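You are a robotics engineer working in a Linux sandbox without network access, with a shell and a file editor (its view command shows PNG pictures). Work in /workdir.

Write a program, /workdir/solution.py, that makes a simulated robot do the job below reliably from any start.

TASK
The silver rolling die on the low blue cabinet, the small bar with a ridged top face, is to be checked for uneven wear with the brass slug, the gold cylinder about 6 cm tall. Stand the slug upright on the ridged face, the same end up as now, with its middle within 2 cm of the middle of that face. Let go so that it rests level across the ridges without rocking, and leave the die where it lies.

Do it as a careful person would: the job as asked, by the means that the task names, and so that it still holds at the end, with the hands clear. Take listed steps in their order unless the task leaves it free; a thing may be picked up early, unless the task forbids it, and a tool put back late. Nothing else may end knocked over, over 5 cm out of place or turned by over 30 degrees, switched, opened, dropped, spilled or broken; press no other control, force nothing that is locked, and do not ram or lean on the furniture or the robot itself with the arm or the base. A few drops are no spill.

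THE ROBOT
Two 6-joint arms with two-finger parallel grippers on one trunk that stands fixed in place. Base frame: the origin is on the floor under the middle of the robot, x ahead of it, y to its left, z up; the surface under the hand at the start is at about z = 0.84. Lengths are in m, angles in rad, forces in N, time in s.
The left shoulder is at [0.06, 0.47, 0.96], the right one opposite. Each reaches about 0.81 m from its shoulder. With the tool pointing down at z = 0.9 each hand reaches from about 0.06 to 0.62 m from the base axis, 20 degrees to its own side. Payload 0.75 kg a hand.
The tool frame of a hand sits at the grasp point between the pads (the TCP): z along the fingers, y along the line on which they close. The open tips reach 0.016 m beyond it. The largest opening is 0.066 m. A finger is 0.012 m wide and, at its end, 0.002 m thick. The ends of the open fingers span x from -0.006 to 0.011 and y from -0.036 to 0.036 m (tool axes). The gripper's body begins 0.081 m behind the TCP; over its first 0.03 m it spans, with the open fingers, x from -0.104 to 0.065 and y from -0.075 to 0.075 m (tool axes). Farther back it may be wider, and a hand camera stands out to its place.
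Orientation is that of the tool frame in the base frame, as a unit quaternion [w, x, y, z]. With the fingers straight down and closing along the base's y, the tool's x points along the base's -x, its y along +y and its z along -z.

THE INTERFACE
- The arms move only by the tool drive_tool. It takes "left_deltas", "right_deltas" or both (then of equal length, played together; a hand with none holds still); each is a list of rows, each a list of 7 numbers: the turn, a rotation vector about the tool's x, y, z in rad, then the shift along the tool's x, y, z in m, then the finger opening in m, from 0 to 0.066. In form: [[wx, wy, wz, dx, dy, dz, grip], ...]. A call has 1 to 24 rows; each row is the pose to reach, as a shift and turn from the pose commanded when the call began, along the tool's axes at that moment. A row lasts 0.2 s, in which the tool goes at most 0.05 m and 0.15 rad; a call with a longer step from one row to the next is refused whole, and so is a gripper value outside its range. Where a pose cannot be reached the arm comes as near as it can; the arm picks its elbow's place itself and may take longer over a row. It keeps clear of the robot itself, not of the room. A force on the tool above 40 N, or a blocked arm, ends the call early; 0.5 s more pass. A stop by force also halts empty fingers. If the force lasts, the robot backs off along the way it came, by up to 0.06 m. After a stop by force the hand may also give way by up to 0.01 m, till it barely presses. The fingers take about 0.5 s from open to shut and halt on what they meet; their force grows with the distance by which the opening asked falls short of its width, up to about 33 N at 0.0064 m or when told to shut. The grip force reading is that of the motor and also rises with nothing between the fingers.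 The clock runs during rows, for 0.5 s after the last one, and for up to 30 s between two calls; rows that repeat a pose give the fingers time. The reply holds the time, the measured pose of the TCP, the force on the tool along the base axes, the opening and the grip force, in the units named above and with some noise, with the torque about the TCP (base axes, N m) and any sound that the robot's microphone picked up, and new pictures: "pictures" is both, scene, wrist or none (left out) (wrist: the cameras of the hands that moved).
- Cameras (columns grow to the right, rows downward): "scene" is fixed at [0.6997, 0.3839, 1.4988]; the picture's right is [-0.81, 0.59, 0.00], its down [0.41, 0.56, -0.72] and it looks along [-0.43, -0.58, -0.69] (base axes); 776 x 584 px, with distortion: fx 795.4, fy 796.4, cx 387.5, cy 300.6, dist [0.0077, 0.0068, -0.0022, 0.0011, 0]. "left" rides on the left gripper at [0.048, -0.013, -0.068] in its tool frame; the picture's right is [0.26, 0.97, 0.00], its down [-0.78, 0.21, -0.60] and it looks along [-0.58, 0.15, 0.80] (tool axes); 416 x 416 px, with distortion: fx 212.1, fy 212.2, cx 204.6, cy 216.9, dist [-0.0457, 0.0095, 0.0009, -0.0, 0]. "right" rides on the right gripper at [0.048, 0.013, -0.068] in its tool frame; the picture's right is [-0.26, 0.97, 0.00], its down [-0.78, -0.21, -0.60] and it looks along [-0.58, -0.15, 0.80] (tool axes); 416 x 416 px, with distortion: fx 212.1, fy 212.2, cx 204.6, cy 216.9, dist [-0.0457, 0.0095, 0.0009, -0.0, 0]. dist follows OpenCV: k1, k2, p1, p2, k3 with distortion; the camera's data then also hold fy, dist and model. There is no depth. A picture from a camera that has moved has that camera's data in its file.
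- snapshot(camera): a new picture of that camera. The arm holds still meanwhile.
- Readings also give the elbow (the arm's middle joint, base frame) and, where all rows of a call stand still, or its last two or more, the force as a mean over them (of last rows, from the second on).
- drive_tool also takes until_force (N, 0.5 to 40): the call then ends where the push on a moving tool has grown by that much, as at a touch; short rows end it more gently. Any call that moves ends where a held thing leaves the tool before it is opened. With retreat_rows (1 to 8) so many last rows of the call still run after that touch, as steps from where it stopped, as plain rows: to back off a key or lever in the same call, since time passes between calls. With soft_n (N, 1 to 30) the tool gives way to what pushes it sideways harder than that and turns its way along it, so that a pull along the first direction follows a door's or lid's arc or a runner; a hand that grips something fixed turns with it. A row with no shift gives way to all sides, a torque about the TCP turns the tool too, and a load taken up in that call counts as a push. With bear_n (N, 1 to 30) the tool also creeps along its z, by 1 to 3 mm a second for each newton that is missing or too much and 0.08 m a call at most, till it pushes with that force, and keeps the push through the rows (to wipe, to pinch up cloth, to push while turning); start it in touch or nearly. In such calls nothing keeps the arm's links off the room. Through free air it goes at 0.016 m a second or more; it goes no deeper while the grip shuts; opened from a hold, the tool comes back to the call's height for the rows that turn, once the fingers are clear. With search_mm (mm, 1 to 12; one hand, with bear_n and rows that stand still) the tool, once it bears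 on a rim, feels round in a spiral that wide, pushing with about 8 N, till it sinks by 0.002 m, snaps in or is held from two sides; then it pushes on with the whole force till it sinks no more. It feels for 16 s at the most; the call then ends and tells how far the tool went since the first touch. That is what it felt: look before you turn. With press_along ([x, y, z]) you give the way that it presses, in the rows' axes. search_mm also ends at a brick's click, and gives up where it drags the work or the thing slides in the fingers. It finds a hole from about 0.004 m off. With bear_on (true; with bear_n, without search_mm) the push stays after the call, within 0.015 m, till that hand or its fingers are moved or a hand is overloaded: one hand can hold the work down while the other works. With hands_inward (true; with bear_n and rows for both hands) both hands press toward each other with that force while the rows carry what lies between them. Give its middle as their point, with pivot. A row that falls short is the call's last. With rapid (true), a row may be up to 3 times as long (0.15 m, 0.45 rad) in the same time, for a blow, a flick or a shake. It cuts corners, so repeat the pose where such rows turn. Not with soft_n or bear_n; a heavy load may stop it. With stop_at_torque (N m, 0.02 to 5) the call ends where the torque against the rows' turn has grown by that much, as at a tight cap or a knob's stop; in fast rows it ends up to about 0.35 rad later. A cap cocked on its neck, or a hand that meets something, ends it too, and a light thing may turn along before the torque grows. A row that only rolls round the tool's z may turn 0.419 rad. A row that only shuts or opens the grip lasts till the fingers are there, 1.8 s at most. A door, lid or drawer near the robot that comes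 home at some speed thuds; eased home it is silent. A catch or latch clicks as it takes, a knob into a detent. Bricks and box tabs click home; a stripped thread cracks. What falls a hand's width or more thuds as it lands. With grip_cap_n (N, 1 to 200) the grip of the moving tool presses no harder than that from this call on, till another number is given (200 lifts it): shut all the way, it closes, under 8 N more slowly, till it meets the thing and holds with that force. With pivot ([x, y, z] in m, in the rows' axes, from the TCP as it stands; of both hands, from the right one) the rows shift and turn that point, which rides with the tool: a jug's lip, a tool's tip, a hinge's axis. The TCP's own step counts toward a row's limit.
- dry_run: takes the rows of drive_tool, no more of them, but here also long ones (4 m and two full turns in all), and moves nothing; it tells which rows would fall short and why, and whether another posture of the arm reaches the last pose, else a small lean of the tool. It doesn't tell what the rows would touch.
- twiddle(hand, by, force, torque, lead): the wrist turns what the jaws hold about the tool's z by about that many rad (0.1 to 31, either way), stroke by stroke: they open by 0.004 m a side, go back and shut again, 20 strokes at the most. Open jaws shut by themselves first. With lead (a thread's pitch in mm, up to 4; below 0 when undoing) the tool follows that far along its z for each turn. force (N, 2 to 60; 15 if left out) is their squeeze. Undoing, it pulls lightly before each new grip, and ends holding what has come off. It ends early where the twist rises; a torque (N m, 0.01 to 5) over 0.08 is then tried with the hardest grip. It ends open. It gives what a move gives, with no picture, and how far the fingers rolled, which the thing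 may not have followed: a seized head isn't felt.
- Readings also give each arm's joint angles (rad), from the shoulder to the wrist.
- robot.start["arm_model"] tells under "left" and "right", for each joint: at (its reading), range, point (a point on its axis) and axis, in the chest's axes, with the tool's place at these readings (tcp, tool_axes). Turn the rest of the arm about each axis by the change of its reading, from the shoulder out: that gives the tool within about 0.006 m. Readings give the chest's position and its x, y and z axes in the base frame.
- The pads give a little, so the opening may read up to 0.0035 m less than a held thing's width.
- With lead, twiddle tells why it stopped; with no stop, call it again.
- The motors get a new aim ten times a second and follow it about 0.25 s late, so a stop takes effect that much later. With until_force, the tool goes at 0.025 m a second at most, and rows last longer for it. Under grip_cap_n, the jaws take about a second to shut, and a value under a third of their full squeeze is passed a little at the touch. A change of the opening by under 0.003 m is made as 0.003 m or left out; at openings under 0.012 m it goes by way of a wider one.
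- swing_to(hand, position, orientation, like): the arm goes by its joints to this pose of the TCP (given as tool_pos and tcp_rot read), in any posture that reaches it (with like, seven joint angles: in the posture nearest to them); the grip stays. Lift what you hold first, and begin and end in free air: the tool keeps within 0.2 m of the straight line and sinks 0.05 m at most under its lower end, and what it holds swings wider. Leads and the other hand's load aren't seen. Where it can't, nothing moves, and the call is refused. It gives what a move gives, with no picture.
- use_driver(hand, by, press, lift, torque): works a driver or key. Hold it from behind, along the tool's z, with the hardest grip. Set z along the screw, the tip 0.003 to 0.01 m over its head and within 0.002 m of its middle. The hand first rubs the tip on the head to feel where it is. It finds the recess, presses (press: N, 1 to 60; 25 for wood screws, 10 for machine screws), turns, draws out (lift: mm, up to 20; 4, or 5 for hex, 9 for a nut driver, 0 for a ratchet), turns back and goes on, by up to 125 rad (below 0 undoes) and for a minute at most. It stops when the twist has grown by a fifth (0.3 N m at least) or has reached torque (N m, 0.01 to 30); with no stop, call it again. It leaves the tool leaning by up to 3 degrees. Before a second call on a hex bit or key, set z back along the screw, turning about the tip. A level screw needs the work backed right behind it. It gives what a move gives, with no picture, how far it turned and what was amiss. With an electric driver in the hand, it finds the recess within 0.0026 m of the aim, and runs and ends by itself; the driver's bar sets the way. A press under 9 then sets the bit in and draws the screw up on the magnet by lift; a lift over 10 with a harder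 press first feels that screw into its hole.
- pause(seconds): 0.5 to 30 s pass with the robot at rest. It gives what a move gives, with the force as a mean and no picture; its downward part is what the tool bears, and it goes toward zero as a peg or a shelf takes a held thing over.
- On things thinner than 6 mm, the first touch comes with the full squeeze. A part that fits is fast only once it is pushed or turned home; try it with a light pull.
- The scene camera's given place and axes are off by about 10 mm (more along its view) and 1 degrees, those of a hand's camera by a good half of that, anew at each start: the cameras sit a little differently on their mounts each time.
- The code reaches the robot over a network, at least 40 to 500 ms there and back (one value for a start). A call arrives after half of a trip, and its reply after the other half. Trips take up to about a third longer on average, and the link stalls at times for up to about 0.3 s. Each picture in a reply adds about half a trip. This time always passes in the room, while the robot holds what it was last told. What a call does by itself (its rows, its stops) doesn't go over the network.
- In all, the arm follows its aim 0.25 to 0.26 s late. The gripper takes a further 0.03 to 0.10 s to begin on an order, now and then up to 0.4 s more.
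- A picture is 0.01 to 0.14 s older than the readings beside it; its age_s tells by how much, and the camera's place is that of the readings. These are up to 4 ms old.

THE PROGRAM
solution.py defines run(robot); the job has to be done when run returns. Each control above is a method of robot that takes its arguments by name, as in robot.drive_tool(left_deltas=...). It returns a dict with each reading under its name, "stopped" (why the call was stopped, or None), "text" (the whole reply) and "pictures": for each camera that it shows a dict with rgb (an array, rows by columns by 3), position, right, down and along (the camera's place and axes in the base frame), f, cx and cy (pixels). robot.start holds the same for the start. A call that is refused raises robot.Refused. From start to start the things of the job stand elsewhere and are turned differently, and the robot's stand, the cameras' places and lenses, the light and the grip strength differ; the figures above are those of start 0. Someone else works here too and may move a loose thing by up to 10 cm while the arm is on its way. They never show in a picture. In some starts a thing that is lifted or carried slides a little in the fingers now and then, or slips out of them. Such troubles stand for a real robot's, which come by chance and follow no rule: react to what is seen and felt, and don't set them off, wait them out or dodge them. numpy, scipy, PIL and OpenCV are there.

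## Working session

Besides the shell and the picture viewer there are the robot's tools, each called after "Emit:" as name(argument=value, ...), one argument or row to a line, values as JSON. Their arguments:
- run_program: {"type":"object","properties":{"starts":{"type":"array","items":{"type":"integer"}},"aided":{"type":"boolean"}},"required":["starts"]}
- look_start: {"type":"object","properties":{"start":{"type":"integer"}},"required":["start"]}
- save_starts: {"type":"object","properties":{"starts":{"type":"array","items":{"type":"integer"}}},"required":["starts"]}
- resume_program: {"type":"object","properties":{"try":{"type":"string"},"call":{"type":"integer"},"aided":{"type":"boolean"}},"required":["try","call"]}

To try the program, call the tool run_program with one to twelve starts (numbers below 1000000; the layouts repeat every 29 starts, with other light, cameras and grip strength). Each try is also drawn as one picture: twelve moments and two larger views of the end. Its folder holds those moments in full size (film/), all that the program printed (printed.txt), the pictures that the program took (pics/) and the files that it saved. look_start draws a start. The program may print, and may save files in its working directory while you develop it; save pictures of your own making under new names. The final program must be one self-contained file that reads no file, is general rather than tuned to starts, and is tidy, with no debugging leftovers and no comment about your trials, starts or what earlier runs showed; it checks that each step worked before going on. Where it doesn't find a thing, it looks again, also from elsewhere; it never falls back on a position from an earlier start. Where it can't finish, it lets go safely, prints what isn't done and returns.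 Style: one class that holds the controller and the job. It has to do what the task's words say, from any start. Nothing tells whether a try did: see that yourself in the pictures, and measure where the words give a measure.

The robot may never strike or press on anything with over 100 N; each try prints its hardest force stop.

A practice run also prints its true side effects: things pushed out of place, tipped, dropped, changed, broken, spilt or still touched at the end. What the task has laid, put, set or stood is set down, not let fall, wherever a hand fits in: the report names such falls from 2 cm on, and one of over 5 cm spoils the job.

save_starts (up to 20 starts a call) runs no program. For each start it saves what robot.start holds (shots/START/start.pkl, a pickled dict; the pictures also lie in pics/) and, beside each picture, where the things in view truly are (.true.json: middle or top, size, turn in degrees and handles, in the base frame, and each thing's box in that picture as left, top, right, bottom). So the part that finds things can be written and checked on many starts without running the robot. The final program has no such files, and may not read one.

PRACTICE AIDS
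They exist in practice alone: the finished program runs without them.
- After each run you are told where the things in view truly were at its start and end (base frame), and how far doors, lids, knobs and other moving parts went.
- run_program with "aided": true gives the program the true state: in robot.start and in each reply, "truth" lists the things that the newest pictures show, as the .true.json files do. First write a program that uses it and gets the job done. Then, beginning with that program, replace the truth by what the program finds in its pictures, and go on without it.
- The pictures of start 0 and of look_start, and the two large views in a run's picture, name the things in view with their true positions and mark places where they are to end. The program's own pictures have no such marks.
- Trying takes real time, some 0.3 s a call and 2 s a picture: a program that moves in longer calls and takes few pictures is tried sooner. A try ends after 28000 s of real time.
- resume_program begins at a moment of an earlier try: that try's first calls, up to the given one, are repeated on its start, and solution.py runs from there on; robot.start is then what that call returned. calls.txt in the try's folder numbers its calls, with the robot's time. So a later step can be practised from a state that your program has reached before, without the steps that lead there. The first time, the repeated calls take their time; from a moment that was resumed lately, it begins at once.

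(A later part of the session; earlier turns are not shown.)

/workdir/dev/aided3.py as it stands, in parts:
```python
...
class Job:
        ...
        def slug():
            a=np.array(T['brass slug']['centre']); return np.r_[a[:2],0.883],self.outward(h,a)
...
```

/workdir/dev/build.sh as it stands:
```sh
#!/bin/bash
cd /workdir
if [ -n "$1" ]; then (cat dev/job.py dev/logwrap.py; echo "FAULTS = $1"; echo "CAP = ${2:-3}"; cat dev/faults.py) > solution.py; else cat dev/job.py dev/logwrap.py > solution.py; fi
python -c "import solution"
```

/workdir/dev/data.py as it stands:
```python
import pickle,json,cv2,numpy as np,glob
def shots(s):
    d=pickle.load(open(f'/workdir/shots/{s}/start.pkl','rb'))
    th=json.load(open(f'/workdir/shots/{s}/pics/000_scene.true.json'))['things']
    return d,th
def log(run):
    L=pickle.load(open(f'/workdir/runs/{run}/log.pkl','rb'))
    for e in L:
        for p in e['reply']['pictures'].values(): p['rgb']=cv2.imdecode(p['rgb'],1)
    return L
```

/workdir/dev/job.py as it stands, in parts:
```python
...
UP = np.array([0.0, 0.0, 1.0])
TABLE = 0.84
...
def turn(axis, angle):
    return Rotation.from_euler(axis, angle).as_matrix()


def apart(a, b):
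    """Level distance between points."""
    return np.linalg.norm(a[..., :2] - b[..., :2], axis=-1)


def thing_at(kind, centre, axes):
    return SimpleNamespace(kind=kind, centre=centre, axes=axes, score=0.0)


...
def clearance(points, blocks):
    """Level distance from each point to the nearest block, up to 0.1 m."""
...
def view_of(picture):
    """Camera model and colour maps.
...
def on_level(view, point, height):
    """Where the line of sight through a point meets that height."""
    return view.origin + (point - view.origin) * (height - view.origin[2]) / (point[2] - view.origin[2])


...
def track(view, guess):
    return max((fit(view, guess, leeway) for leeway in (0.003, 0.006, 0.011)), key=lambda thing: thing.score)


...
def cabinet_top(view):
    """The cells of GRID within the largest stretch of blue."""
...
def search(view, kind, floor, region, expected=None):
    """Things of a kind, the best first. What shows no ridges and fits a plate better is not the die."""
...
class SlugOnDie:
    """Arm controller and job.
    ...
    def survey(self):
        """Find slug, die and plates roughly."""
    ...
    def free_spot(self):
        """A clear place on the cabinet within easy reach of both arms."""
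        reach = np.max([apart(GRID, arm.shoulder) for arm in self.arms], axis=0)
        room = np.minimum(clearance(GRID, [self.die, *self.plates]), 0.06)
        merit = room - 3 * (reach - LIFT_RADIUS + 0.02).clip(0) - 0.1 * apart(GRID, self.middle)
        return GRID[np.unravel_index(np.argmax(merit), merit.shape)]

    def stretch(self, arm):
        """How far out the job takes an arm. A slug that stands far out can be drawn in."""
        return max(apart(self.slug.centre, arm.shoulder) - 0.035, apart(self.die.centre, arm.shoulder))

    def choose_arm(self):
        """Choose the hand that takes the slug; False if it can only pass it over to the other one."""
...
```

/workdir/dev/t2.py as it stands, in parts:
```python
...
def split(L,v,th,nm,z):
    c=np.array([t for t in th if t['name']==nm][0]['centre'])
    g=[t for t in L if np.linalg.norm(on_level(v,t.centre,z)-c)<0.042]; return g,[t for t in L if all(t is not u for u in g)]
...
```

```bash
cd /workdir && cat > dev/t34.py <<'EOF'
import sys,cv2,numpy as np,os,pickle,re
sys.path.insert(0,'/workdir/dev')
from job import *
R={}
for run in sorted(os.listdir('runs')):
    if run[:3] not in sys.argv[1].split(','): continue
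    L=pickle.load(open(f'runs/{run}/log.pkl','rb')); txt=open(f'runs/{run}/out.txt').read()
    for m in re.finditer(r'^#(\d+) .*\n     saw slug \[\s*(-?\d+)\s+(-?\d+)\s+(-?\d+)\] lean \[\s*(\S+)\s+(\S+)\s*\].*score (\S+)',txt,re.M):
        e=L[int(m[1])]; P=e['reply']['pictures']
        if not P: continue
        p=P.get('scene') or list(P.values())[0]; v=view_of(dict(p,rgb=cv2.imdecode(p['rgb'],1)))
        c=np.array([m[2],m[3],m[4]],float)/1e3; ax=Rotation.from_rotvec(np.radians([-float(m[6]),float(m[5]),0])).as_matrix()
        t=track(v,thing_at('slug',c+[0,0,0.004],ax)); tag=e['tag']
        tag='scene' if 'scene' in P else 'held' if 'watch' in tag else 'hover' if tag=='pick' else 'inspect' if 'inspect' in tag else 'other'
        R.setdefault(tag,[]).append((round(float(t.score),2),float(m[7]),int(1e3*np.linalg.norm(t.centre-c)),run[4:],int(m[1])))
for k,r in R.items(): print(k,len(r),'median',np.median([x[0] for x in r]),'shift',np.percentile([x[2] for x in r],[50,95]),sorted(r)[:5])
EOF
export OMP_NUM_THREADS=1 OPENBLAS_NUM_THREADS=1; (python dev/t34.py 013,015,017 > /tmp/a.txt 2>&1 & python dev/t34.py 011,014,016 > /tmp/b.txt 2>&1; wait); cat /tmp/a.txt /tmp/b.txt; python dev/t26.py >/dev/null; cat > dev/t35.py <<'EOF'
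import sys,cv2,numpy as np,pickle
sys.path.insert(0,'/workdir/dev')
from job import *
from data import *
w=[]
for s in range(40):
    d,th=shots(s); v=view_of(d['pictures']['scene']); top=cabinet_top(v)
    c=np.array([t for t in th if t['name']=='brass slug'][0]['centre']); f=search(v,'slug',TABLE,top)
    P=[np.array(t['centre']) for t in th if t['name']=='steel plate']; g=search(v,'plate',TABLE,top)
    hit=[max([t.score for t in g if apart(on_level(v,t.centre,.847),p)<0.06],default=0) for p in P]
    fal=[round(float(t.score),2) for t in g if t.score>0.65 and all(apart(on_level(v,t.centre,.847),p)>0.06 for p in P)]
    w.append((s,[(round(float(t.score),2),int(1e3*apart(on_level(v,t.centre,.87),c))) for t in f],np.round(hit,2).tolist(),fal))
for x in w:
    if not x[1] or x[1][0][0]<0.85 or len(x[1])>1 or min(x[2],default=1)<0.7 or x[3]: print(x)
EOF
python dev/t35.py
```

```text
scene 45 median 0.88 shift [11. 24.] [(0.61, 0.74, 15, 'start13', 0), (0.71, 0.83, 16, 'start123', 0), (0.72, 0.85, 12, 'start12', 0), (0.79, 0.89, 14, 'start118', 0), (0.81, 0.78, 0, 'start10', 62)]
inspect 47 median 0.98 shift [2. 5.] [(0.87, 0.9, 3, 'start115', 5), (0.91, 0.92, 0, 'start11', 5), (0.95, 0.96, 1, 'start120', 3), (0.96, 0.95, 0, 'start7', 5), (0.96, 0.97, 0, 'start6', 5)]
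hover 46 median 0.99 shift [0. 2.] [(0.54, 0.65, 0, 'start10', 68), (0.54, 0.65, 0, 'start10', 82), (0.54, 0.65, 0, 'start10', 110), (0.54, 0.65, 1, 'start10', 40), (0.55, 0.64, 1, 'start10', 26)]
held 189 median 0.95 shift [0. 1.] [(0.73, 0.8, 0, 'start120', 9), (0.77, 0.78, 0, 'start120', 11), (0.79, 0.83, 0, 'start120', 17), (0.8, 0.81, 1, 'start116', 15), (0.8, 0.82, 0, 'start116', 13)]
other 41 median 0.99 shift [ 2. 20.] [(0.87, 0.9, 1, 'start13', 27), (0.89, 0.91, 2, 'start15', 32), (0.92, 0.95, 0, 'start104', 27), (0.92, 1.0, 22, 'start11', 46), (0.93, 0.94, 2, 'start13', 55)]
inspect 23 median 0.99 shift [1. 2.] [(0.91, 0.93, 1, 'start139', 5), (0.92, 0.93, 2, 'start731004', 5), (0.94, 0.96, 2, 'start120', 3), (0.97, 0.97, 2, 'start582113', 5), (0.98, 0.97, 1, 'start418236', 5)]
hover 23 median 0.99 shift [0. 2.] [(0.86, 0.9, 0, 'start903457', 7), (0.96, 0.98, 1, 'start149', 7), (0.98, 0.99, 0, 'start119', 5), (0.98, 0.99, 0, 'start120', 5), (0.98, 0.99, 0, 'start731004', 7)]
held 119 median 0.93 shift [0. 1.] [(0.72, 0.74, 0, 'start120', 9), (0.72, 0.78, 0, 'start178', 19), (0.78, 0.85, 0, 'start178', 22), (0.79, 0.81, 0, 'start178', 17), (0.8, 0.84, 0, 'start120', 11)]
other 21 median 0.99 shift [1. 3.] [(0.75, 0.96, 47, 'start7777', 13), (0.87, 0.91, 1, 'start847772', 25), (0.89, 0.91, 2, 'start120945', 31), (0.98, 0.97, 3, 'start582113', 27), (0.99, 0.98, 0, 'start731004', 28)]
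scene 22 median 0.88 shift [13. 31.] [(0.61, 0.75, 15, 'start582113', 0), (0.72, 0.82, 8, 'start119', 0), (0.78, 0.89, 25, 'start655321', 0), (0.81, 0.87, 6, 'start119', 26), (0.82, 0.93, 15, 'start149', 0)]
(2, [(0.99, 4)], [0.87, 0.0], [])
(5, [(0.95, 13)], [0.94, 0.0], [])
(8, [(0.95, 14), (0.94, 13)], [0.73, 0.0], [])
(10, [(0.94, 17)], [0.98], [0.98])
(11, [(1.0, 9), (0.92, 14)], [0.86, 0.72], [0.7])
(12, [(0.73, 25)], [0.81, 0.82], [])
(13, [(0.6, 9)], [0.92, 0.72], [])
(16, [(0.96, 5)], [0, 0], [])
(17, [(0.93, 13)], [0.93, 0.0], [])
(21, [(0.67, 12)], [0.97, 0.0], [])
(22, [(0.97, 13)], [0.87, 0.0], [])
(23, [(0.98, 12), (0.98, 12)], [0.92, 0.94], [])
(24, [(0.71, 7)], [0.96, 0.0], [])
(26, [(0.8, 10)], [0.7, 0.0], [])
(28, [(0.87, 31)], [0.0, 0.74], [])
(31, [(0.81, 1)], [0.87, 0.0], [])
(32, [(0.95, 19)], [0.88, 0.0], [])
(37, [(0.87, 11)], [0.7, 0.0], [])
(38, [(0.91, 21), (0.91, 21)], [0.91, 0.94], [])
(39, [(0.83, 15)], [0.95, 0.62], [])Traceback (most recent call last):
  File "/workdir/dev/t26.py", line 6, in <module>
    base=dict(contrast=job.contrast,outline=job.outline)
                                            ^^^^^^^^^^^
AttributeError: module 'job' has no attribute 'outline'
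```

```bash
cd /workdir && cat > dev/t36.py <<'EOF'
import sys,cv2,numpy as np,pickle,json,glob
sys.path.insert(0,'/workdir/dev')
from job import *
from data import *
class R: Refused=Exception
allp={}
for run in sorted(glob.glob('runs/01[1-7]*')):
    L=pickle.load(open(run+'/log.pkl','rb')); s=int(run.split('start')[1])%29
    for e in L:
        for t in e['reply'].get('truth',[]):
            if t['name']=='steel plate': allp.setdefault(s,{})[round(t['centre'][0],2)]=t
for s in range(29):
    d,th=shots(s); r=R(); r.start=d; j=SlugOnDie(r); j.survey()
    for t in th:
        if t['name']=='steel plate': allp.setdefault(s,{})[round(t['centre'][0],2)]=t
    B=[thing_at('plate',np.array(t['centre']),turn('z',np.radians(t['yaw']))) for t in allp.get(s,{}).values()]
    T={t['name']:t for t in th}; D=thing_at('die',np.array(T['rolling die']['centre']),turn('z',np.radians(T['rolling die']['yaw'])))
    j.park=lambda a:None; direct=j.choose_arm(); spot=j.free_spot(); sh=np.array(T['brass slug']['centre'])-j.slug.centre
    print(s,j.arm.name,direct,'%.3f'%j.stretch(j.arm),spot[:2].round(2),len(B),len(j.plates),'clear %.3f %.3f'%(clearance(spot+sh+.85*UP,B),clearance(spot+sh+.85*UP,[D])),np.round(j.middle[:2],2))
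EOF
python dev/t36.py
```

```text
0 left True 0.644 [ 0.48 -0.02] 2 2 clear 0.090 0.065 [ 0.48 -0.21]
1 right True 0.659 [0.49 0.  ] 2 2 clear 0.100 0.100 [ 0.54 -0.05]
2 right True 0.587 [ 0.4  -0.07] 2 1 clear 0.100 0.056 [ 0.47 -0.12]
3 right False 0.749 [ 0.42 -0.06] 2 2 clear 0.100 0.100 [ 0.51 -0.2 ]
4 left True 0.674 [ 0.4  -0.07] 2 1 clear 0.100 0.064 [ 0.41 -0.08]
5 right True 0.692 [ 0.38 -0.08] 2 1 clear 0.100 0.061 [ 0.5  -0.14]
6 right True 0.598 [ 0.41 -0.06] 2 2 clear 0.100 0.070 [ 0.44 -0.23]
7 right True 0.629 [ 0.34 -0.1 ] 2 2 clear 0.100 0.100 [ 0.41 -0.25]
8 left True 0.596 [0.45 0.02] 2 1 clear 0.100 0.062 [0.45 0.03]
9 right True 0.586 [ 0.41 -0.06] 2 2 clear 0.100 0.100 [ 0.48 -0.18]
10 right True 0.590 [ 0.38 -0.08] 2 2 clear 0.083 0.056 [ 0.46 -0.21]
11 left True 0.628 [0.49 0.  ] 2 3 clear 0.100 0.062 [ 0.49 -0.15]
12 right True 0.601 [ 0.27 -0.13] 2 2 clear 0.058 0.055 [ 0.43 -0.2 ]
13 right True 0.531 [ 0.31 -0.12] 2 2 clear 0.093 0.056 [ 0.41 -0.23]
14 right True 0.411 [ 0.38 -0.08] 2 2 clear 0.100 0.076 [ 0.46 -0.25]
15 right True 0.574 [ 0.44 -0.05] 2 2 clear 0.087 0.074 [ 0.48 -0.13]
16 left True 0.584 [ 0.45 -0.03] 2 0 clear 0.087 0.060 [0.48 0.03]
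17 left True 0.591 [ 0.3  -0.12] 2 1 clear 0.090 0.100 [ 0.32 -0.2 ]
18 right True 0.604 [ 0.46 -0.03] 2 2 clear 0.100 0.068 [ 0.46 -0.24]
19 right True 0.610 [ 0.48 -0.02] 2 2 clear 0.100 0.069 [ 0.48 -0.13]
20 left True 0.646 [ 0.48 -0.01] 2 2 clear 0.100 0.059 [ 0.47 -0.17]
21 right True 0.545 [ 0.36 -0.1 ] 2 1 clear 0.100 0.100 [ 0.39 -0.16]
22 right True 0.592 [ 0.33 -0.11] 2 1 clear 0.100 0.096 [ 0.35 -0.16]
23 right True 0.664 [ 0.4  -0.07] 2 2 clear 0.068 0.077 [ 0.49 -0.23]
24 right True 0.552 [ 0.26 -0.14] 2 1 clear 0.088 0.066 [ 0.37 -0.18]
25 right True 0.621 [ 0.3  -0.12] 2 2 clear 0.061 0.060 [ 0.41 -0.19]
26 right True 0.631 [ 0.44 -0.05] 2 1 clear 0.100 0.064 [ 0.49 -0.07]
27 right True 0.634 [ 0.38 -0.08] 2 2 clear 0.100 0.067 [ 0.5  -0.26]
28 right True 0.523 [ 0.47 -0.02] 2 1 clear 0.100 0.064 [ 0.51 -0.08]
```

```bash
cd /workdir && dev/build.sh
```

```text
(no output)
```

Emit:
run_program(
  starts=[7777,119,149,178,37,13,582113,118],
  aided=true,
)

```text
start 7777: the program ran to its end; ended at 52 s after 32 calls; force stops 0; side effects: none; picture: runs/018_start7777/film.png
truly, at the start (base frame, m): brass slug middle [0.695, -0.132, 0.87], turned -125.0 degrees; rolling die middle [0.474, -0.034, 0.851], turned -175.0 degrees; steel plate middle [0.508, -0.225, 0.847], turned -86.0 degrees; M10 screw blank middle [0.385, -0.427, 0.868], turned -90.0 degrees; M10 screw blank middle [0.46, -0.427, 0.868], turned -90.0 degrees; parts bin middle [0.46, -0.455, 0.877], turned -90.0 degrees; M10 screw blank middle [0.385, -0.483, 0.868], turned -90.0 degrees; M10 screw blank middle [0.535, -0.427, 0.868], turned -90.0 degrees; M10 screw blank middle [0.46, -0.483, 0.868], turned -90.0 degrees; steel plate middle [0.669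, -0.223, 0.847], turned -84.0 degrees; roller cabinet dies drawer middle [0.468, -0.303, 0.69], slid to 0.0 (shut 0.0, open 0.36)
truly, at the end (base frame, m): brass slug middle [0.468, -0.034, 0.892], turned -106.0 degrees; rolling die middle [0.474, -0.034, 0.851], turned -175.0 degrees; steel plate middle [0.508, -0.225, 0.847], turned -86.0 degrees; steel plate middle [0.669, -0.223, 0.847], turned -84.0 degrees; M10 screw blank middle [0.385, -0.427, 0.868], turned -90.0 degrees; M10 screw blank middle [0.46, -0.427, 0.868], turned -90.0 degrees; M10 screw blank middle [0.535, -0.427, 0.868], turned -90.0 degrees; parts bin middle [0.46, -0.455, 0.877], turned -90.0 degrees; M10 screw blank middle [0.385, -0.483, 0.868], turned -90.0 degrees; M10 screw blank middle [0.46, -0.483, 0.868], turned -90.0 degrees
truly, parts that move: roller cabinet dies drawer slides from 0 (shut) to 360 (open) mm: 0 at the start, 0 to 0 on the way, 0 at the end
Done: the slug stands on the die, 6 mm from the middle of its face.

start 119: the program ran to its end; ended at 104 s after 62 calls; force stops 0; side effects: none; picture: runs/018_start119/film.png
truly, at the start (base frame, m): brass slug middle [0.634, -0.057, 0.87], turned 7.0 degrees; rolling die middle [0.602, 0.056, 0.851], turned 42.0 degrees; M10 screw blank middle [0.385, -0.433, 0.868], turned -90.0 degrees; M10 screw blank middle [0.46, -0.433, 0.868], turned -90.0 degrees; parts bin middle [0.46, -0.405, 0.877], turned -90.0 degrees; M10 screw blank middle [0.385, -0.377, 0.868], turned -90.0 degrees; M10 screw blank middle [0.535, -0.433, 0.868], turned -90.0 degrees; M10 screw blank middle [0.46, -0.377, 0.868], turned -90.0 degrees; M10 screw blank middle [0.535, -0.377, 0.868], turned -90.0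 degrees; steel plate middle [0.549, -0.175, 0.847], turned -86.0 degrees
truly, at the end (base frame, m): brass slug middle [0.605, 0.056, 0.892], turned 35.0 degrees; rolling die middle [0.602, 0.056, 0.851], turned 42.0 degrees; M10 screw blank middle [0.385, -0.433, 0.868], turned -90.0 degrees; M10 screw blank middle [0.385, -0.377, 0.868], turned -90.0 degrees; parts bin middle [0.46, -0.405, 0.877], turned -90.0 degrees; M10 screw blank middle [0.46, -0.433, 0.868], turned -90.0 degrees; M10 screw blank middle [0.46, -0.377, 0.868], turned -90.0 degrees; M10 screw blank middle [0.535, -0.433, 0.868], turned -90.0 degrees; M10 screw blank middle [0.535, -0.377, 0.868], turned -90.0 degrees; steel plate middle [0.549, -0.175, 0.847], turned -86.0 degrees; steel plate middle [0.71, -0.173, 0.847], turned -84.0 degrees; roller cabinet dies drawer middle [0.468, -0.253, 0.69], slid to 0.0 (shut 0.0, open 0.36)
truly, parts that move: roller cabinet dies drawer slides from 0 (shut) to 360 (open) mm: 0 at the start, 0 to 0 on the way, 0 at the end; roller cabinet keys drawer slides from 0 (shut) to 360 (open) mm: 0 at the start, 0 to 0 on the way, 0 at the end
Starting over: the right hand stayed 54 mm short of its aim. / While letting go: the right hand stayed 70 mm short of its aim. / Starting over: the right hand stayed 61 mm short of its aim. / Done: the slug stands on the die, 4 mm from the middle of its face.

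start 149: the program ran to its end; ended at 91 s after 60 calls; force stops 0; side effects: none; picture: runs/018_start149/film.png
truly, at the start (base frame, m): brass slug middle [0.644, 0.06, 0.87], turned -7.0 degrees; rolling die middle [0.537, -0.034, 0.851], turned 60.0 degrees; steel plate middle [0.505, -0.225, 0.847], turned -86.0 degrees; M10 screw blank middle [0.335, -0.427, 0.868], turned -90.0 degrees; M10 screw blank middle [0.41, -0.427, 0.868], turned -90.0 degrees; parts bin middle [0.41, -0.455, 0.877], turned -90.0 degrees; M10 screw blank middle [0.485, -0.427, 0.868], turned -90.0 degrees; roller cabinet dies drawer middle [0.418, -0.303, 0.69], slid to 0.0 (shut 0.0, open 0.36); M10 screw blank middle [0.335, -0.483, 0.868], turned -90.0 degrees
truly, at the end (base frame, m): brass slug middle [0.537, -0.029, 0.892], turned -35.0 degrees; rolling die middle [0.537, -0.034, 0.851], turned 60.0 degrees; steel plate middle [0.505, -0.225, 0.847], turned -86.0 degrees; steel plate middle [0.666, -0.223, 0.847], turned -84.0 degrees; M10 screw blank middle [0.485, -0.427, 0.868], turned -90.0 degrees; M10 screw blank middle [0.41, -0.427, 0.868], turned -90.0 degrees; M10 screw blank middle [0.335, -0.427, 0.868], turned -90.0 degrees; parts bin middle [0.41, -0.455, 0.877], turned -90.0 degrees; M10 screw blank middle [0.485, -0.483, 0.868], turned -90.0 degrees; M10 screw blank middle [0.41, -0.483, 0.868], turned -90.0 degrees; M10 screw blank middle [0.335, -0.483, 0.868], turned -90.0 degrees
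truly, parts that move: roller cabinet dies drawer slides from 0 (shut) to 360 (open) mm: 0 at the start, 0 to 0 on the way, 0 at the end; roller cabinet keys drawer slides from 0 (shut) to 360 (open) mm: 0 at the start, 0 to 0 on the way, 0 at the end
Done: the slug stands on the die, 7 mm from the middle of its face.

start 178: the program ran to its end; ended at 53 s after 30 calls; force stops 0; side effects: none; picture: runs/018_start178/film.png
truly, at the start (base frame, m): brass slug middle [0.644, 0.06, 0.87], turned -7.0 degrees; rolling die middle [0.537, -0.034, 0.851], turned 60.0 degrees; steel plate middle [0.505, -0.225, 0.847], turned -86.0 degrees; M10 screw blank middle [0.41, -0.427, 0.868], turned -90.0 degrees; parts bin middle [0.41, -0.455, 0.877], turned -90.0 degrees; M10 screw blank middle [0.335, -0.483, 0.868], turned -90.0 degrees; steel plate middle [0.666, -0.223, 0.847], turned -84.0 degrees; M10 screw blank middle [0.41, -0.483, 0.868], turned -90.0 degrees; roller cabinet dies drawer middle [0.418, -0.303, 0.69], slid to 0.0 (shut 0.0, open 0.36); M10 screw blank middle [0.485, -0.483, 0.868], turned -90.0 degrees
truly, at the end (base frame, m): brass slug middle [0.541, -0.033, 0.892], turned -19.0 degrees; rolling die middle [0.537, -0.034, 0.851], turned 60.0 degrees; M10 screw blank middle [0.335, -0.483, 0.868], turned -90.0 degrees; M10 screw blank middle [0.335, -0.427, 0.868], turned -90.0 degrees; parts bin middle [0.41, -0.455, 0.877], turned -90.0 degrees; M10 screw blank middle [0.41, -0.483, 0.868], turned -90.0 degrees; M10 screw blank middle [0.41, -0.427, 0.868], turned -90.0 degrees; M10 screw blank middle [0.485, -0.483, 0.868], turned -90.0 degrees; M10 screw blank middle [0.485, -0.427, 0.868], turned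 -90.0 degrees; steel plate middle [0.505, -0.225, 0.847], turned -86.0 degrees; steel plate middle [0.666, -0.223, 0.847], turned -84.0 degrees
truly, parts that move: roller cabinet dies drawer slides from 0 (shut) to 360 (open) mm: 0 at the start, 0 to 0 on the way, 0 at the end
Done: the slug stands on the die, 5 mm from the middle of its face.

start 37: the program ran to its end; ended at 42 s after 27 calls; force stops 0; side effects: none; picture: runs/018_start37/film.png
truly, at the start (base frame, m): brass slug middle [0.419, 0.074, 0.87], turned 174.0 degrees; rolling die middle [0.359, -0.05, 0.851], turned 75.0 degrees; steel plate middle [0.352, -0.175, 0.847], turned -86.0 degrees; steel plate middle [0.513, -0.173, 0.847], turned -84.0 degrees; M10 screw blank middle [0.385, -0.377, 0.868], turned -90.0 degrees; parts bin middle [0.46, -0.405, 0.877], turned -90.0 degrees; M10 screw blank middle [0.385, -0.433, 0.868], turned -90.0 degrees; roller cabinet dies drawer middle [0.468, -0.253, 0.69], slid to 0.0 (shut 0.0, open 0.36); M10 screw blank middle [0.535, -0.433, 0.868], turned -90.0 degrees
truly, at the end (base frame, m): brass slug middle [0.362, -0.046, 0.892], turned 173.0 degrees; rolling die middle [0.359, -0.05, 0.851], turned 75.0 degrees; steel plate middle [0.352, -0.175, 0.847], turned -86.0 degrees; steel plate middle [0.513, -0.173, 0.847], turned -84.0 degrees; roller cabinet dies drawer middle [0.468, -0.253, 0.69], slid to 0.0 (shut 0.0, open 0.36)
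truly, parts that move: roller cabinet dies drawer slides from 0 (shut) to 360 (open) mm: 0 at the start, 0 to 0 on the way, 0 at the end; roller cabinet keys drawer slides from 0 (shut) to 360 (open) mm: 0 at the start, 0 to 0 on the way, 0 at the end
Done: the slug stands on the die, 6 mm from the middle of its face.

start 13: the program ran to its end; ended at 41 s after 28 calls; force stops 0; side effects: none; picture: runs/018_start13/film.png
truly, at the start (base frame, m): brass slug middle [0.536, -0.148, 0.87], turned 86.0 degrees; rolling die middle [0.384, -0.069, 0.851], turned -46.0 degrees; steel plate middle [0.413, -0.238, 0.847], turned -86.0 degrees; steel plate middle [0.574, -0.236, 0.847], turned -84.0 degrees; M10 screw blank middle [0.385, -0.477, 0.868], turned -90.0 degrees; M10 screw blank middle [0.46, -0.477, 0.868], turned -90.0 degrees; parts bin middle [0.46, -0.505, 0.877], turned -90.0 degrees; M10 screw blank middle [0.385, -0.533, 0.868], turned -90.0 degrees
truly, at the end (base frame, m): brass slug middle [0.388, -0.065, 0.892], turned 102.0 degrees; rolling die middle [0.384, -0.069, 0.851], turned -46.0 degrees; steel plate middle [0.413, -0.238, 0.847], turned -86.0 degrees; steel plate middle [0.574, -0.236, 0.847], turned -84.0 degrees; M10 screw blank middle [0.385, -0.477, 0.868], turned -90.0 degrees; M10 screw blank middle [0.46, -0.477, 0.868], turned -90.0 degrees; roller cabinet dies drawer middle [0.468, -0.352, 0.69], slid to 0.0 (shut 0.0, open 0.36); parts bin middle [0.46, -0.505, 0.877], turned -90.0 degrees
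truly, parts that move: roller cabinet dies drawer slides from 0 (shut) to 360 (open) mm: 0 at the start, 0 to 0 on the way, 0 at the end; roller cabinet keys drawer slides from 0 (shut) to 360 (open) mm: 0 at the start, 0 to 0 on the way, 0 at the end
Done: the slug stands on the die, 6 mm from the middle of its face.

start 582113: the program ran to its end; ended at 42 s after 28 calls; force stops 0; side effects: none; picture: runs/018_start582113/film.png
truly, at the start (base frame, m): brass slug middle [0.522, 0.004, 0.87], turned -14.0 degrees; rolling die middle [0.378, -0.026, 0.851], turned 76.0 degrees; steel plate middle [0.333, -0.225, 0.847], turned -86.0 degrees; steel plate middle [0.494, -0.223, 0.847], turned -84.0 degrees; M10 screw blank middle [0.385, -0.427, 0.868], turned -90.0 degrees; parts bin middle [0.46, -0.455, 0.877], turned -90.0 degrees; M10 screw blank middle [0.385, -0.483, 0.868], turned -90.0 degrees; roller cabinet dies drawer middle [0.468, -0.303, 0.69], slid to 0.0 (shut 0.0, open 0.36)
truly, at the end (base frame, m): brass slug middle [0.381, -0.027, 0.892], turned -25.0 degrees; rolling die middle [0.378, -0.026, 0.851], turned 76.0 degrees; M10 screw blank middle [0.385, -0.483, 0.868], turned -90.0 degrees; M10 screw blank middle [0.385, -0.427, 0.868], turned -90.0 degrees; parts bin middle [0.46, -0.455, 0.877], turned -90.0 degrees; M10 screw blank middle [0.46, -0.483, 0.868], turned -90.0 degrees; M10 screw blank middle [0.46, -0.427, 0.868], turned -90.0 degrees; steel plate middle [0.333, -0.225, 0.847], turned -86.0 degrees; M10 screw blank middle [0.535, -0.483, 0.868], turned -90.0 degrees; M10 screw blank middle [0.535, -0.427, 0.868], turned -90.0 degrees; steel plate middle [0.494, -0.223, 0.847], turned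 -84.0 degrees
truly, parts that move: roller cabinet dies drawer slides from 0 (shut) to 360 (open) mm: 0 at the start, 0 to 0 on the way, 0 at the end
Done: the slug stands on the die, 5 mm from the middle of its face.

start 118: the program ran to its end; ended at 45 s after 26 calls; force stops 0; side effects: none; picture: runs/018_start118/film.png
truly, at the start (base frame, m): brass slug middle [0.544, -0.181, 0.87], turned -136.0 degrees; rolling die middle [0.51, -0.089, 0.851], turned -39.0 degrees; M10 screw blank middle [0.385, -0.427, 0.868], turned -90.0 degrees; steel plate middle [0.471, -0.225, 0.847], turned -86.0 degrees; M10 screw blank middle [0.46, -0.427, 0.868], turned -90.0 degrees; M10 screw blank middle [0.385, -0.483, 0.868], turned -90.0 degrees; parts bin middle [0.46, -0.455, 0.877], turned -90.0 degrees; M10 screw blank middle [0.46, -0.483, 0.868], turned -90.0 degrees; M10 screw blank middle [0.535, -0.427, 0.868], turned -90.0 degrees; M10 screw blank middle [0.535, -0.483, 0.868], turned -90.0 degrees
truly, at the end (base frame, m): brass slug middle [0.511, -0.083, 0.892], turned -126.0 degrees; rolling die middle [0.51, -0.089, 0.851], turned -39.0 degrees; steel plate middle [0.471, -0.225, 0.847], turned -86.0 degrees; steel plate middle [0.632, -0.223, 0.847], turned -84.0 degrees; M10 screw blank middle [0.46, -0.427, 0.868], turned -90.0 degrees; M10 screw blank middle [0.385, -0.427, 0.868], turned -90.0 degrees; M10 screw blank middle [0.535, -0.427, 0.868], turned -90.0 degrees; parts bin middle [0.46, -0.455, 0.877], turned -90.0 degrees; roller cabinet dies drawer middle [0.468, -0.303, 0.69], slid to 0.0 (shut 0.0, open 0.36); M10 screw blank middle [0.46, -0.483, 0.868], turned -90.0 degrees; M10 screw blank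 middle [0.385, -0.483, 0.868], turned -90.0 degrees; M10 screw blank middle [0.535, -0.483, 0.868], turned -90.0 degrees
truly, parts that move: roller cabinet dies drawer slides from 0 (shut) to 360 (open) mm: 0 at the start, 0 to 0 on the way, 0 at the end; roller cabinet keys drawer slides from 0 (shut) to 360 (open) mm: 0 at the start, 0 to 0 on the way, 0 at the end
Done: the slug stands on the die, 6 mm from the middle of its face.
```

```bash
cd /workdir && sed -n 1,48p runs/018_start119/out.txt | cut -c1-190; echo; sed -n 1,50p runs/018_start149/out.txt | cut -c1-170
```

```text
#0 0.0  slug [634 -57 870] t0 die [602  56 851] t0
     saw slug [649 -49 870] lean [0. 0.] yaw 115 score 0.73 
     saw die [619  64 851] lean [0. 0.] yaw 42 score 0.97 
#1 3.7 choose_arm.park.move l w66.0 F8 err [-2 -1  1] r0.250 t0/0
#2 8.2 inspect.look_at.move r w66.0 F23 err [  0  -2 -10] r0.614 t35/0
#3 9.1 inspect.look_at r w66.0 F24 slug [634 -57 870] t0 die [602  56 851] t0
     saw slug [635 -68 858] lean [1.7 4.7] yaw 47 score 0.96 
#4 11.3 pick.move r w66.0 F9 err [ 0 -2 -3] r0.658 t52/0
#5 12.2 pick r w66.0 F8 slug [634 -57 870] t0 die [602  56 851] t0
     saw slug [630 -61 859] lean [-0.8  1.8] yaw -173 score 0.93 
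#6 14.8 pick.grasp.move r w66.0 F25 err [ 0 -2 -3] r0.704 t52/-3
#7 15.7 pick.grasp r w66.0 F26 slug [634 -57 870] t0 die [602  56 851] t0
#8 16.7 pick.grasp.move r w66.0 F27 err [0 1 0] r0.706 t52/-3
#9 17.7 pick.grasp r w66.0 F24 slug [634 -57 870] t0 die [602  56 851] t0
#10 19.5 pick.grasp.set_grip r w28.8 F23
#11 20.4 pick.watch_slug r w28.8 F21 slug [636 -59 870] t0 die [602  56 851] t0
     saw slug [634 -63 862] lean [0.8 3.9] yaw 26 score 0.93 [ 9.4 -5.1  2.5]
#12 23.1 lift.draw_in r w28.8 F29 err [0 0 0] r0.665 t52/-3
#13 24.0 lift.draw_in.watch_slug r w28.8 F28 slug [602 -84 871] t0 die [602  56 851] t0
     saw slug [600 -87 863] lean [1.2 4. ] yaw 95 score 0.90 [ 9.1 -5.3  2.4]
#14 25.9 lift.move r w28.8 F14 err [ 0 -1 -2] r0.665 t52/-3
#15 26.8 lift.watch_slug r w28.8 F14 slug [601 -84 908] t1 die [602  56 851] t0
     saw slug [599 -88 900] lean [1.1 4.4] yaw 82 score 0.90 [ 9.4 -5.2  2.6]
#16 29.6 put_on_table.carry.move r w28.8 F24 err [0 0 0] r0.596 t52/-3
#17 30.5 put_on_table.watch_slug r w28.8 F23 slug [456 -24 910] t0 die [602  56 851] t0
     saw slug [456 -30 901] lean [-0.1  3.9] yaw 93 score 0.98 [ 9.2 -5.3  3. ]
#18 32.6 put_on_table.set_down.move r w28.8 F6 err [-1  1 -2] r0.595 t52/-3
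#19 34.3 put_on_table.set_down r w28.8 F11 err [ 2  2 10] r0.595 t52/-3
#20 35.2 put_on_table.let_go r w28.8 F3
#21 36.9 put_on_table.let_go.set_grip r w66.0 F5
#22 39.2 put_on_table.let_go.move r w66.0 F18 err [1 0 0] r0.548 t54/-3
#23 40.7 put_on_table.let_go.move r w66.0 F16 err [ 16  22 -28] r0.488 t54/-3
#24 41.8 put_on_table.let_go.move r w66.0 F2 err [ 17  20 -31] r0.488 t54/-3
#25 42.9 put_on_table.let_go.move r w66.0 F17 err [ 18  21 -46] r0.488 t54/-3
#26 44.1 put_on_table.let_go.move r w66.0 F16 err [ 19  20 -47] r0.488 t54/-3
Starting over: the right hand stayed 54 mm short of its aim.
#27 46.3 recover.let_go.move r w66.0 F17 err [ 26  29 -57] r0.466 t52/-3
#28 48.6 recover.let_go.move r w66.0 F17 err [ 25  30 -58] r0.466 t52/-3
#29 51.1 recover.let_go.move r w66.0 F18 err [ 27  29 -57] r0.466 t52/-3
#30 53.5 recover.let_go.move r w66.0 F15 err [ 25  29 -58] r0.466 t52/-3
While letting go: the right hand stayed 70 mm short of its aim.
#31 57.5 survey.overviews.park.move r w66.0 F11 err [ 22  37 -54] r0.250 t0/0
#32 58.5 survey.overviews.park.move r w66.0 F9 err [ 27  35 -43] r0.250 t0/0
#33 59.7 survey.overviews.park.move r w66.0 F9 err [ 28  36 -41] r0.250 t0/0
#34 60.8 survey.overviews.park.move r w66.0 F9 err [ 28  36 -40] r0.250 t0/0
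Starting over: the right hand stayed 61 mm short of its aim.
#35 61.7 survey.overviews r w66.0 F9 slug [462 -26 870] t0 die [602  56 851] t0
     saw slug [480 -17 870] lean [ 0. -0.] yaw -47 score 0.83 

#0 0.0  slug [644  60 870] t0 die [537 -34 851] t0
     saw slug [639  55 870] lean [ 0. -0.] yaw -66 score 0.85 
     saw die [533 -38 851] lean [0. 0.] yaw 61 score 1.23 
#1 4.0 choose_arm.park.move r w66.0 F12 err [-1 -2 -1] r0.250 t0/0
#2 7.2 inspect.look_at.move l w66.0 F8 err [-1  3  1] r0.584 t35/0
#3 8.0 inspect.look_at l w66.0 F8 slug [644  60 870] t0 die [537 -34 851] t0
     saw die [546 -36 844] lean [-1.  0.] yaw 54 score 0.98 
#4 9.8 inspect.look_at.move l w66.0 F23 err [ 1 -1 -4] r0.602 t35/0
#5 10.6 inspect.look_at l w66.0 F23 slug [644  60 870] t0 die [537 -34 851] t0
     saw slug [656  57 860] lean [-2.2 -4. ] yaw 90 score 0.98 
#6 12.0 inspect.look_at.move l w66.0 F24 err [0 1 0] r0.615 t35/0
#7 12.8 inspect.look_at l w66.0 F23 slug [644  60 870] t0 die [537 -34 851] t0
     saw slug [658  57 857] lean [-1.2 -5.2] yaw -7 score 1.00 
#8 15.0 pick.move l w66.0 F20 err [-1 -1  0] r0.682 t58/0
#9 15.8 pick l w66.0 F13 slug [644  60 870] t0 die [537 -34 851] t0
     saw slug [642  45 865] lean [-2.9 -3. ] yaw -70 score 0.98 
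#10 18.0 pick.grasp.move l w66.0 F28 err [-2 -3  1] r0.722 t58/4
#11 18.8 pick.grasp l w66.0 F29 slug [644  60 870] t0 die [537 -34 851] t0
#12 20.6 pick.grasp.set_grip l w25.7 F27
#13 21.4 pick.watch_slug l w25.7 F26 slug [645  61 870] t0 die [537 -34 851] t0
     saw slug [642  45 868] lean [-4.8 -2.3] yaw -6 score 0.96 [14.2  5.3  4.8]
#14 25.3 lift.draw_in l w25.7 F28 err [ 1 -1  2] r0.663 t58/4
#15 26.1 lift.draw_in.watch_slug l w25.7 F28 slug [571  62 872] t1 die [537 -34 851] t0
     saw slug [568  46 870] lean [-5.6 -2.6] yaw 75 score 0.97 [14.1  5.4  4.7]
#16 27.6 lift.move l w25.7 F14 err [-1  0 -1] r0.665 t58/4
#17 28.4 lift.watch_slug l w25.7 F13 slug [569  61 909] t1 die [537 -34 851] t0
     saw slug [566  45 908] lean [-4.1 -3.3] yaw 88 score 0.95 [14.1  5.1  4.3]
#18 31.6 put_on_table.carry.move l w25.7 F18 err [0 0 2] r0.643 t58/4
#19 32.4 put_on_table.watch_slug l w25.7 F17 slug [405 -59 911] t1 die [537 -34 851] t0
     saw slug [398 -74 910] lean [-5. -1.] yaw 127 score 0.95 [13.9  5.6  5.1]
#20 34.5 put_on_table.set_down.move l w25.7 F6 err [0 0 1] r0.642 t58/4
#21 36.3 put_on_table.set_down l w25.7 F11 err [ 2 -2 12] r0.642 t58/4
#22 37.0 put_on_table.let_go l w25.7 F4
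#23 38.6 put_on_table.let_go.set_grip l w65.8 F5
#24 40.8 put_on_table.let_go.move l w65.8 F18 err [ 1 -2  2] r0.595 t60/4
#25 42.2 put_on_table.let_go.move l w65.8 F15 err [0 0 2] r0.535 t60/4
#26 46.1 survey.overviews.park.move l w65.8 F14 err [-2  3  1] r0.250 t0/0
#27 46.9 survey.overviews l w65.8 F15 slug [410 -59 870] t0 die [537 -34 851] t0
     saw slug [406 -64 870] lean [0. 0.] yaw 124 score 0.90 
     saw die [533 -38 851] lean [0. 0.] yaw 61 score 1.23 
#28 50.9 inspect.look_at.move r w66.0 F14 err [-2  3  3] r0.531 t35/0
#29 51.6 inspect.look_at r w66.0 F14 slug [410 -59 870] t0 die [537 -34 851] t0
     saw die [550 -21 847] lean [-0.7 -1.7] yaw 58 score 0.92 
#30 53.7 inspect.look_at.move r w66.0 F15 err [ 3  0 -1] r0.423 t35/0
#31 54.5 inspect.look_at r w66.0 F14 slug [410 -59 870] t0 die [537 -34 851] t0
     saw slug [423 -43 866] lean [ 3.8 -1.5] yaw 44 score 0.99 
#32 56.7 pick.move r w66.0 F14 err [-2  0  2] r0.516 t39/0
#33 57.5 pick r w66.0 F14 slug [410 -59 870] t0 die [537 -34 851] t0
     saw slug [423 -50 869] lean [ 2.7 -1.6] yaw -19 score 1.00 
#34 59.8 pick.grasp.move r w66.0 F15 err [-1  2 -1] r0.557 t39/6
```

```bash
cd /workdir && python - <<'EOF'
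import pickle,numpy as np
np.set_printoptions(precision=4,suppress=True,linewidth=160)
L=pickle.load(open('runs/018_start119/log.pkl','rb'))
for i in (21,22,23,24,25):
    e=L[i]; print(i,e['tag'],e['reply']['stopped']); print(np.array(e['kw']['right_deltas'])); print('\n'.join(l for l in e['reply']['text'].split('\n') if not l.startswith(('left','chest'))))
EOF
sed -n 22,27p runs/018_start119/calls.txt | cut -c1-300
```

```text
21 put_on_table.let_go.set_grip None
[[0.    0.    0.    0.    0.    0.    0.066]
 [0.    0.    0.    0.    0.    0.    0.066]
 [0.    0.    0.    0.    0.    0.    0.066]
 [0.    0.    0.    0.    0.    0.    0.066]]
time_s: 36.9
right_tool_pos: [0.4557, -0.0215, 0.8711]
right_tcp_rot: [0.419, -0.388, 0.802, 0.173]
right_contact_force: [2.4, 4.0, -1.7]
right_mean force: [2.69, 3.95, -2.48]
right_ft_torque: [0.03, 0.1, -0.05]
right_width: 0.066
right_grip_force: 0.2
right_joint angles: [0.85, 0.555, 0.0, 1.723, 0.099, -0.075, -0.154]
right_elbow: [0.198, -0.313, 1.184]
right joints allow a turn about the tool's z of: [3.316, -3.142]
22 put_on_table.let_go.move None
[[ 0.0003 -0.0102  0.     -0.0063 -0.0002 -0.0143  0.066 ]
 [ 0.0003 -0.011   0.     -0.0078 -0.0002 -0.023   0.066 ]
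 [ 0.0003 -0.0109  0.     -0.009  -0.0003 -0.0317  0.066 ]
 [ 0.0003 -0.0107  0.     -0.0102 -0.0003 -0.0404  0.066 ]
 [ 0.0003 -0.0106  0.     -0.0115 -0.0004 -0.049   0.066 ]
 [ 0.0003 -0.0104  0.     -0.0127 -0.0004 -0.0577  0.066 ]
 [ 0.0003 -0.0102  0.     -0.0139 -0.0004 -0.0664  0.066 ]
 [ 0.0003 -0.0101  0.     -0.0152 -0.0005 -0.0751  0.066 ]]
time_s: 39.2
right_tool_pos: [0.4234, -0.0593, 0.9213]
right_tcp_rot: [0.421, -0.383, 0.803, 0.175]
right_contact_force: [12.0, 11.6, -6.9]
right_ft_torque: [0.24, -0.32, 0.0]
right_width: 0.066
right_grip_force: 0.0
right_joint angles: [0.85, 0.325, 0.0, 1.922, 0.194, -0.054, -0.239]
right_elbow: [0.1599, -0.3559, 1.225]
right joints allow a turn about the tool's z of: [3.491, -3.142]
23 put_on_table.let_go.move None
[[-0.0007  0.0018 -0.0124 -0.0031  0.0003 -0.0208  0.066 ]
 [-0.0014  0.0036 -0.015  -0.0062  0.0006 -0.0416  0.066 ]
 [-0.0021  0.0054 -0.0177 -0.0094  0.0008 -0.0624  0.066 ]
 [-0.0028  0.0073 -0.0203 -0.0126  0.0011 -0.0832  0.066 ]]
time_s: 40.7
right_tool_pos: [0.3987, -0.082, 0.9531]
right_tcp_rot: [0.423, -0.393, 0.798, 0.175]
right_contact_force: [10.6, 11.1, -5.9]
right_ft_torque: [0.24, -0.26, -0.11]
right_width: 0.066
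right_grip_force: 0.1
right_joint angles: [0.853, 0.171, 0.0, 2.028, 0.286, -0.009, -0.349]
right_elbow: [0.1318, -0.3869, 1.246]
right hand out of reach, approached as far as the arm can: row 3 (row 3: the arm can't take that pose from this posture; short by 0.019 m and 0.0 rad)
right joints allow a turn about the tool's z of: [6.109, -3.316]
24 put_on_table.let_go.move None
[[ 0.0008  0.0363  0.0059  0.016  -0.0007  0.016   0.066 ]
 [ 0.0028  0.0414  0.0113  0.0131 -0.0021 -0.0028  0.066 ]]
time_s: 41.8
right_tool_pos: [0.3999, -0.0837, 0.9504]
right_tcp_rot: [0.421, -0.391, 0.8, 0.174]
right_contact_force: [0.9, 0.4, 2.1]
right_ft_torque: [0.22, -0.18, -0.14]
right_width: 0.066
right_grip_force: 0.0
right_joint angles: [0.85, 0.175, 0.0, 2.03, 0.312, -0.007, -0.375]
right_elbow: [0.1331, -0.387, 1.245]
right hand out of reach, approached as far as the arm can: row 2 (row 2: the arm can't take that pose from this posture; short by 0.013 m and 0.0 rad)
right joints allow a turn about the tool's z of: [5.76, -3.491]
25 put_on_table.let_go.move None
[[ 0.0006 -0.0025 -0.0024  0.0035 -0.0002  0.0195  0.066 ]
 [ 0.0011  0.      0.0008  0.     -0.0006 -0.      0.066 ]]
time_s: 42.9
right_tool_pos: [0.4007, -0.0828, 0.9351]
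right_tcp_rot: [0.409, -0.394, 0.806, 0.169]
right_contact_force: [10.1, 12.0, -6.9]
right_ft_torque: [0.25, -0.29, -0.09]
right_width: 0.066
right_grip_force: 0.1
right_joint angles: [0.85, 0.209, 0.0, 2.025, 0.318, -0.009, -0.38]
right_elbow: [0.1399, -0.3788, 1.241]
right joints allow a turn about the tool's z of: [6.109, -3.491]
22 39.2 s drive_tool
23 40.7 s drive_tool
24 41.8 s drive_tool
25 42.9 s drive_tool
26 44.1 s drive_tool
27 46.3 s drive_tool
```

```bash
cd /workdir && cat > dev/t37.py <<'EOF'
import pickle,numpy as np,os,sys,re
for run in sorted(os.listdir('runs')):
    if run[:3]<sys.argv[1] or not os.path.exists(f'runs/{run}/log.pkl'): continue
    L=pickle.load(open(f'runs/{run}/log.pkl','rb')); W=[]; msg=[]
    for i,e in enumerate(L):
        for h in ('left','right'):
            if h+'_deltas' in e['kw']:
                q=e['reply'][h+'_joint angles']; W.append((q[5],q[4],i,e['tag']))
        for l in e['reply']['text'].split('\n'):
            if i and not re.match(r'(time_s|left_|right_|chest|left joints|right joints|picture)',l) and 'picture' not in l and l.strip(): msg.append((i,l[:70]))
    if not W: continue
    w=min(W); r=max(W,key=lambda x:abs(x[1]))
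    if w[0]<0.25 or msg: print(run,'min wrist %.2f #%d %s'%(w[0],w[2],w[3][-25:]),'| max forearm roll %.2f at wrist %.2f'%(r[1],r[0]),msg[:2])
EOF
python dev/t37.py 011
```

```text
011_start14 min wrist 0.21 #20 set_down.let_go.set_grip | max forearm roll -0.03 at wrist 0.30 []
011_start3 min wrist 0.08 #20 .set_down.let_go.set_grip | max forearm roll -0.05 at wrist 0.08 []
012_start110 min wrist 0.12 #23 set_down | max forearm roll -0.03 at wrist 0.14 []
013_start105 min wrist 0.24 #25 let_go.set_grip | max forearm roll -0.03 at wrist 0.29 []
013_start116 min wrist 0.05 #13 lift.draw_in.watch_slug | max forearm roll 0.06 at wrist 0.16 []
013_start117 min wrist -0.13 #25 let_go.set_grip | max forearm roll 0.09 at wrist -0.09 []
013_start120 min wrist -0.19 #20 _on_table.let_go.set_grip | max forearm roll 0.16 at wrist 0.01 []
013_start121 min wrist -0.11 #22 watch_slug | max forearm roll -0.06 at wrist 0.01 []
014_start116 min wrist 0.14 #17 lift.draw_in.watch_slug | max forearm roll -0.03 at wrist 0.19 []
014_start119 min wrist -0.03 #20 put_on_table.set_down | max forearm roll -0.30 at wrist 0.01 [(16, 'right hand out of reach, approached as far as the arm can: row 3 (row ')]
014_start120 min wrist -0.11 #19 _on_table.let_go.set_grip | max forearm roll 0.07 at wrist -0.02 []
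014_start139 min wrist 0.08 #23 let_go | max forearm roll 0.05 at wrist 0.09 []
014_start149 min wrist -0.00 #14 lift.draw_in.watch_slug | max forearm roll 0.04 at wrist 0.00 []
014_start178 min wrist 0.01 #13 lift.draw_in.watch_slug | max forearm roll -0.10 at wrist 0.01 []
015_start10 min wrist 0.42 #95 pick.move | max forearm roll -0.03 at wrist 0.60 [(14, 'stopped in row 3 (right hand): the held thing left the tool; the comma'), (27, 'stops so far: 1, the hardest at 40 N')]
015_start11 min wrist 0.52 #6 pick.move | max forearm roll 0.02 at wrist 0.61 [(14, 'stopped in row 3 (left hand): the held thing left the tool; the comman')]
015_start12 min wrist 0.30 #53 let_go | max forearm roll 0.02 at wrist 1.69 [(22, 'stopped in row 4 (right hand): the held thing left the tool; the comma')]
015_start14 min wrist 0.20 #24 mbda>.put_on_table.let_go | max forearm roll -0.02 at wrist 0.27 []
016_start264890 min wrist -0.01 #14 lift.draw_in.watch_slug | max forearm roll 0.04 at wrist 0.09 []
016_start418236 min wrist 0.13 #22 let_go | max forearm roll 0.03 at wrist 0.13 []
016_start731004 min wrist -0.29 #24 let_go | max forearm roll -0.13 at wrist -0.04 []
016_start7777 min wrist -0.11 #38 let_go.set_grip | max forearm roll 0.07 at wrist -0.05 []
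017_start116 min wrist 0.14 #17 lift.draw_in.watch_slug | max forearm roll 0.03 at wrist 0.14 []
017_start120 min wrist -0.08 #22 put_on_table.let_go.move | max forearm roll 0.06 at wrist 0.12 []
017_start121 min wrist -0.10 #22 watch_slug | max forearm roll 0.08 at wrist -0.04 []
017_start23 min wrist 0.14 #24 let_go | max forearm roll -0.03 at wrist 0.14 []
017_start7777 min wrist -0.07 #21 entre_over_die.watch_slug | max forearm roll 0.07 at wrist 0.01 []
018_start119 min wrist -0.07 #21 _on_table.let_go.set_grip | max forearm roll 0.34 at wrist -0.00 [(23, 'right hand out of reach, approached as far as the arm can: row 3 (row '), (24, 'right hand out of reach, approached as far as the arm can: row 2 (row ')]
018_start149 min wrist -0.10 #23 _on_table.let_go.set_grip | max forearm roll 0.09 at wrist -0.01 []
018_start178 min wrist 0.00 #15 lift.draw_in.watch_slug | max forearm roll -0.07 at wrist 0.00 []
018_start582113 min wrist 0.24 #23 let_go | max forearm roll -0.02 at wrist 0.30 []
018_start7777 min wrist -0.12 #28 let_go.set_grip | max forearm roll 0.04 at wrist 0.09 []
```

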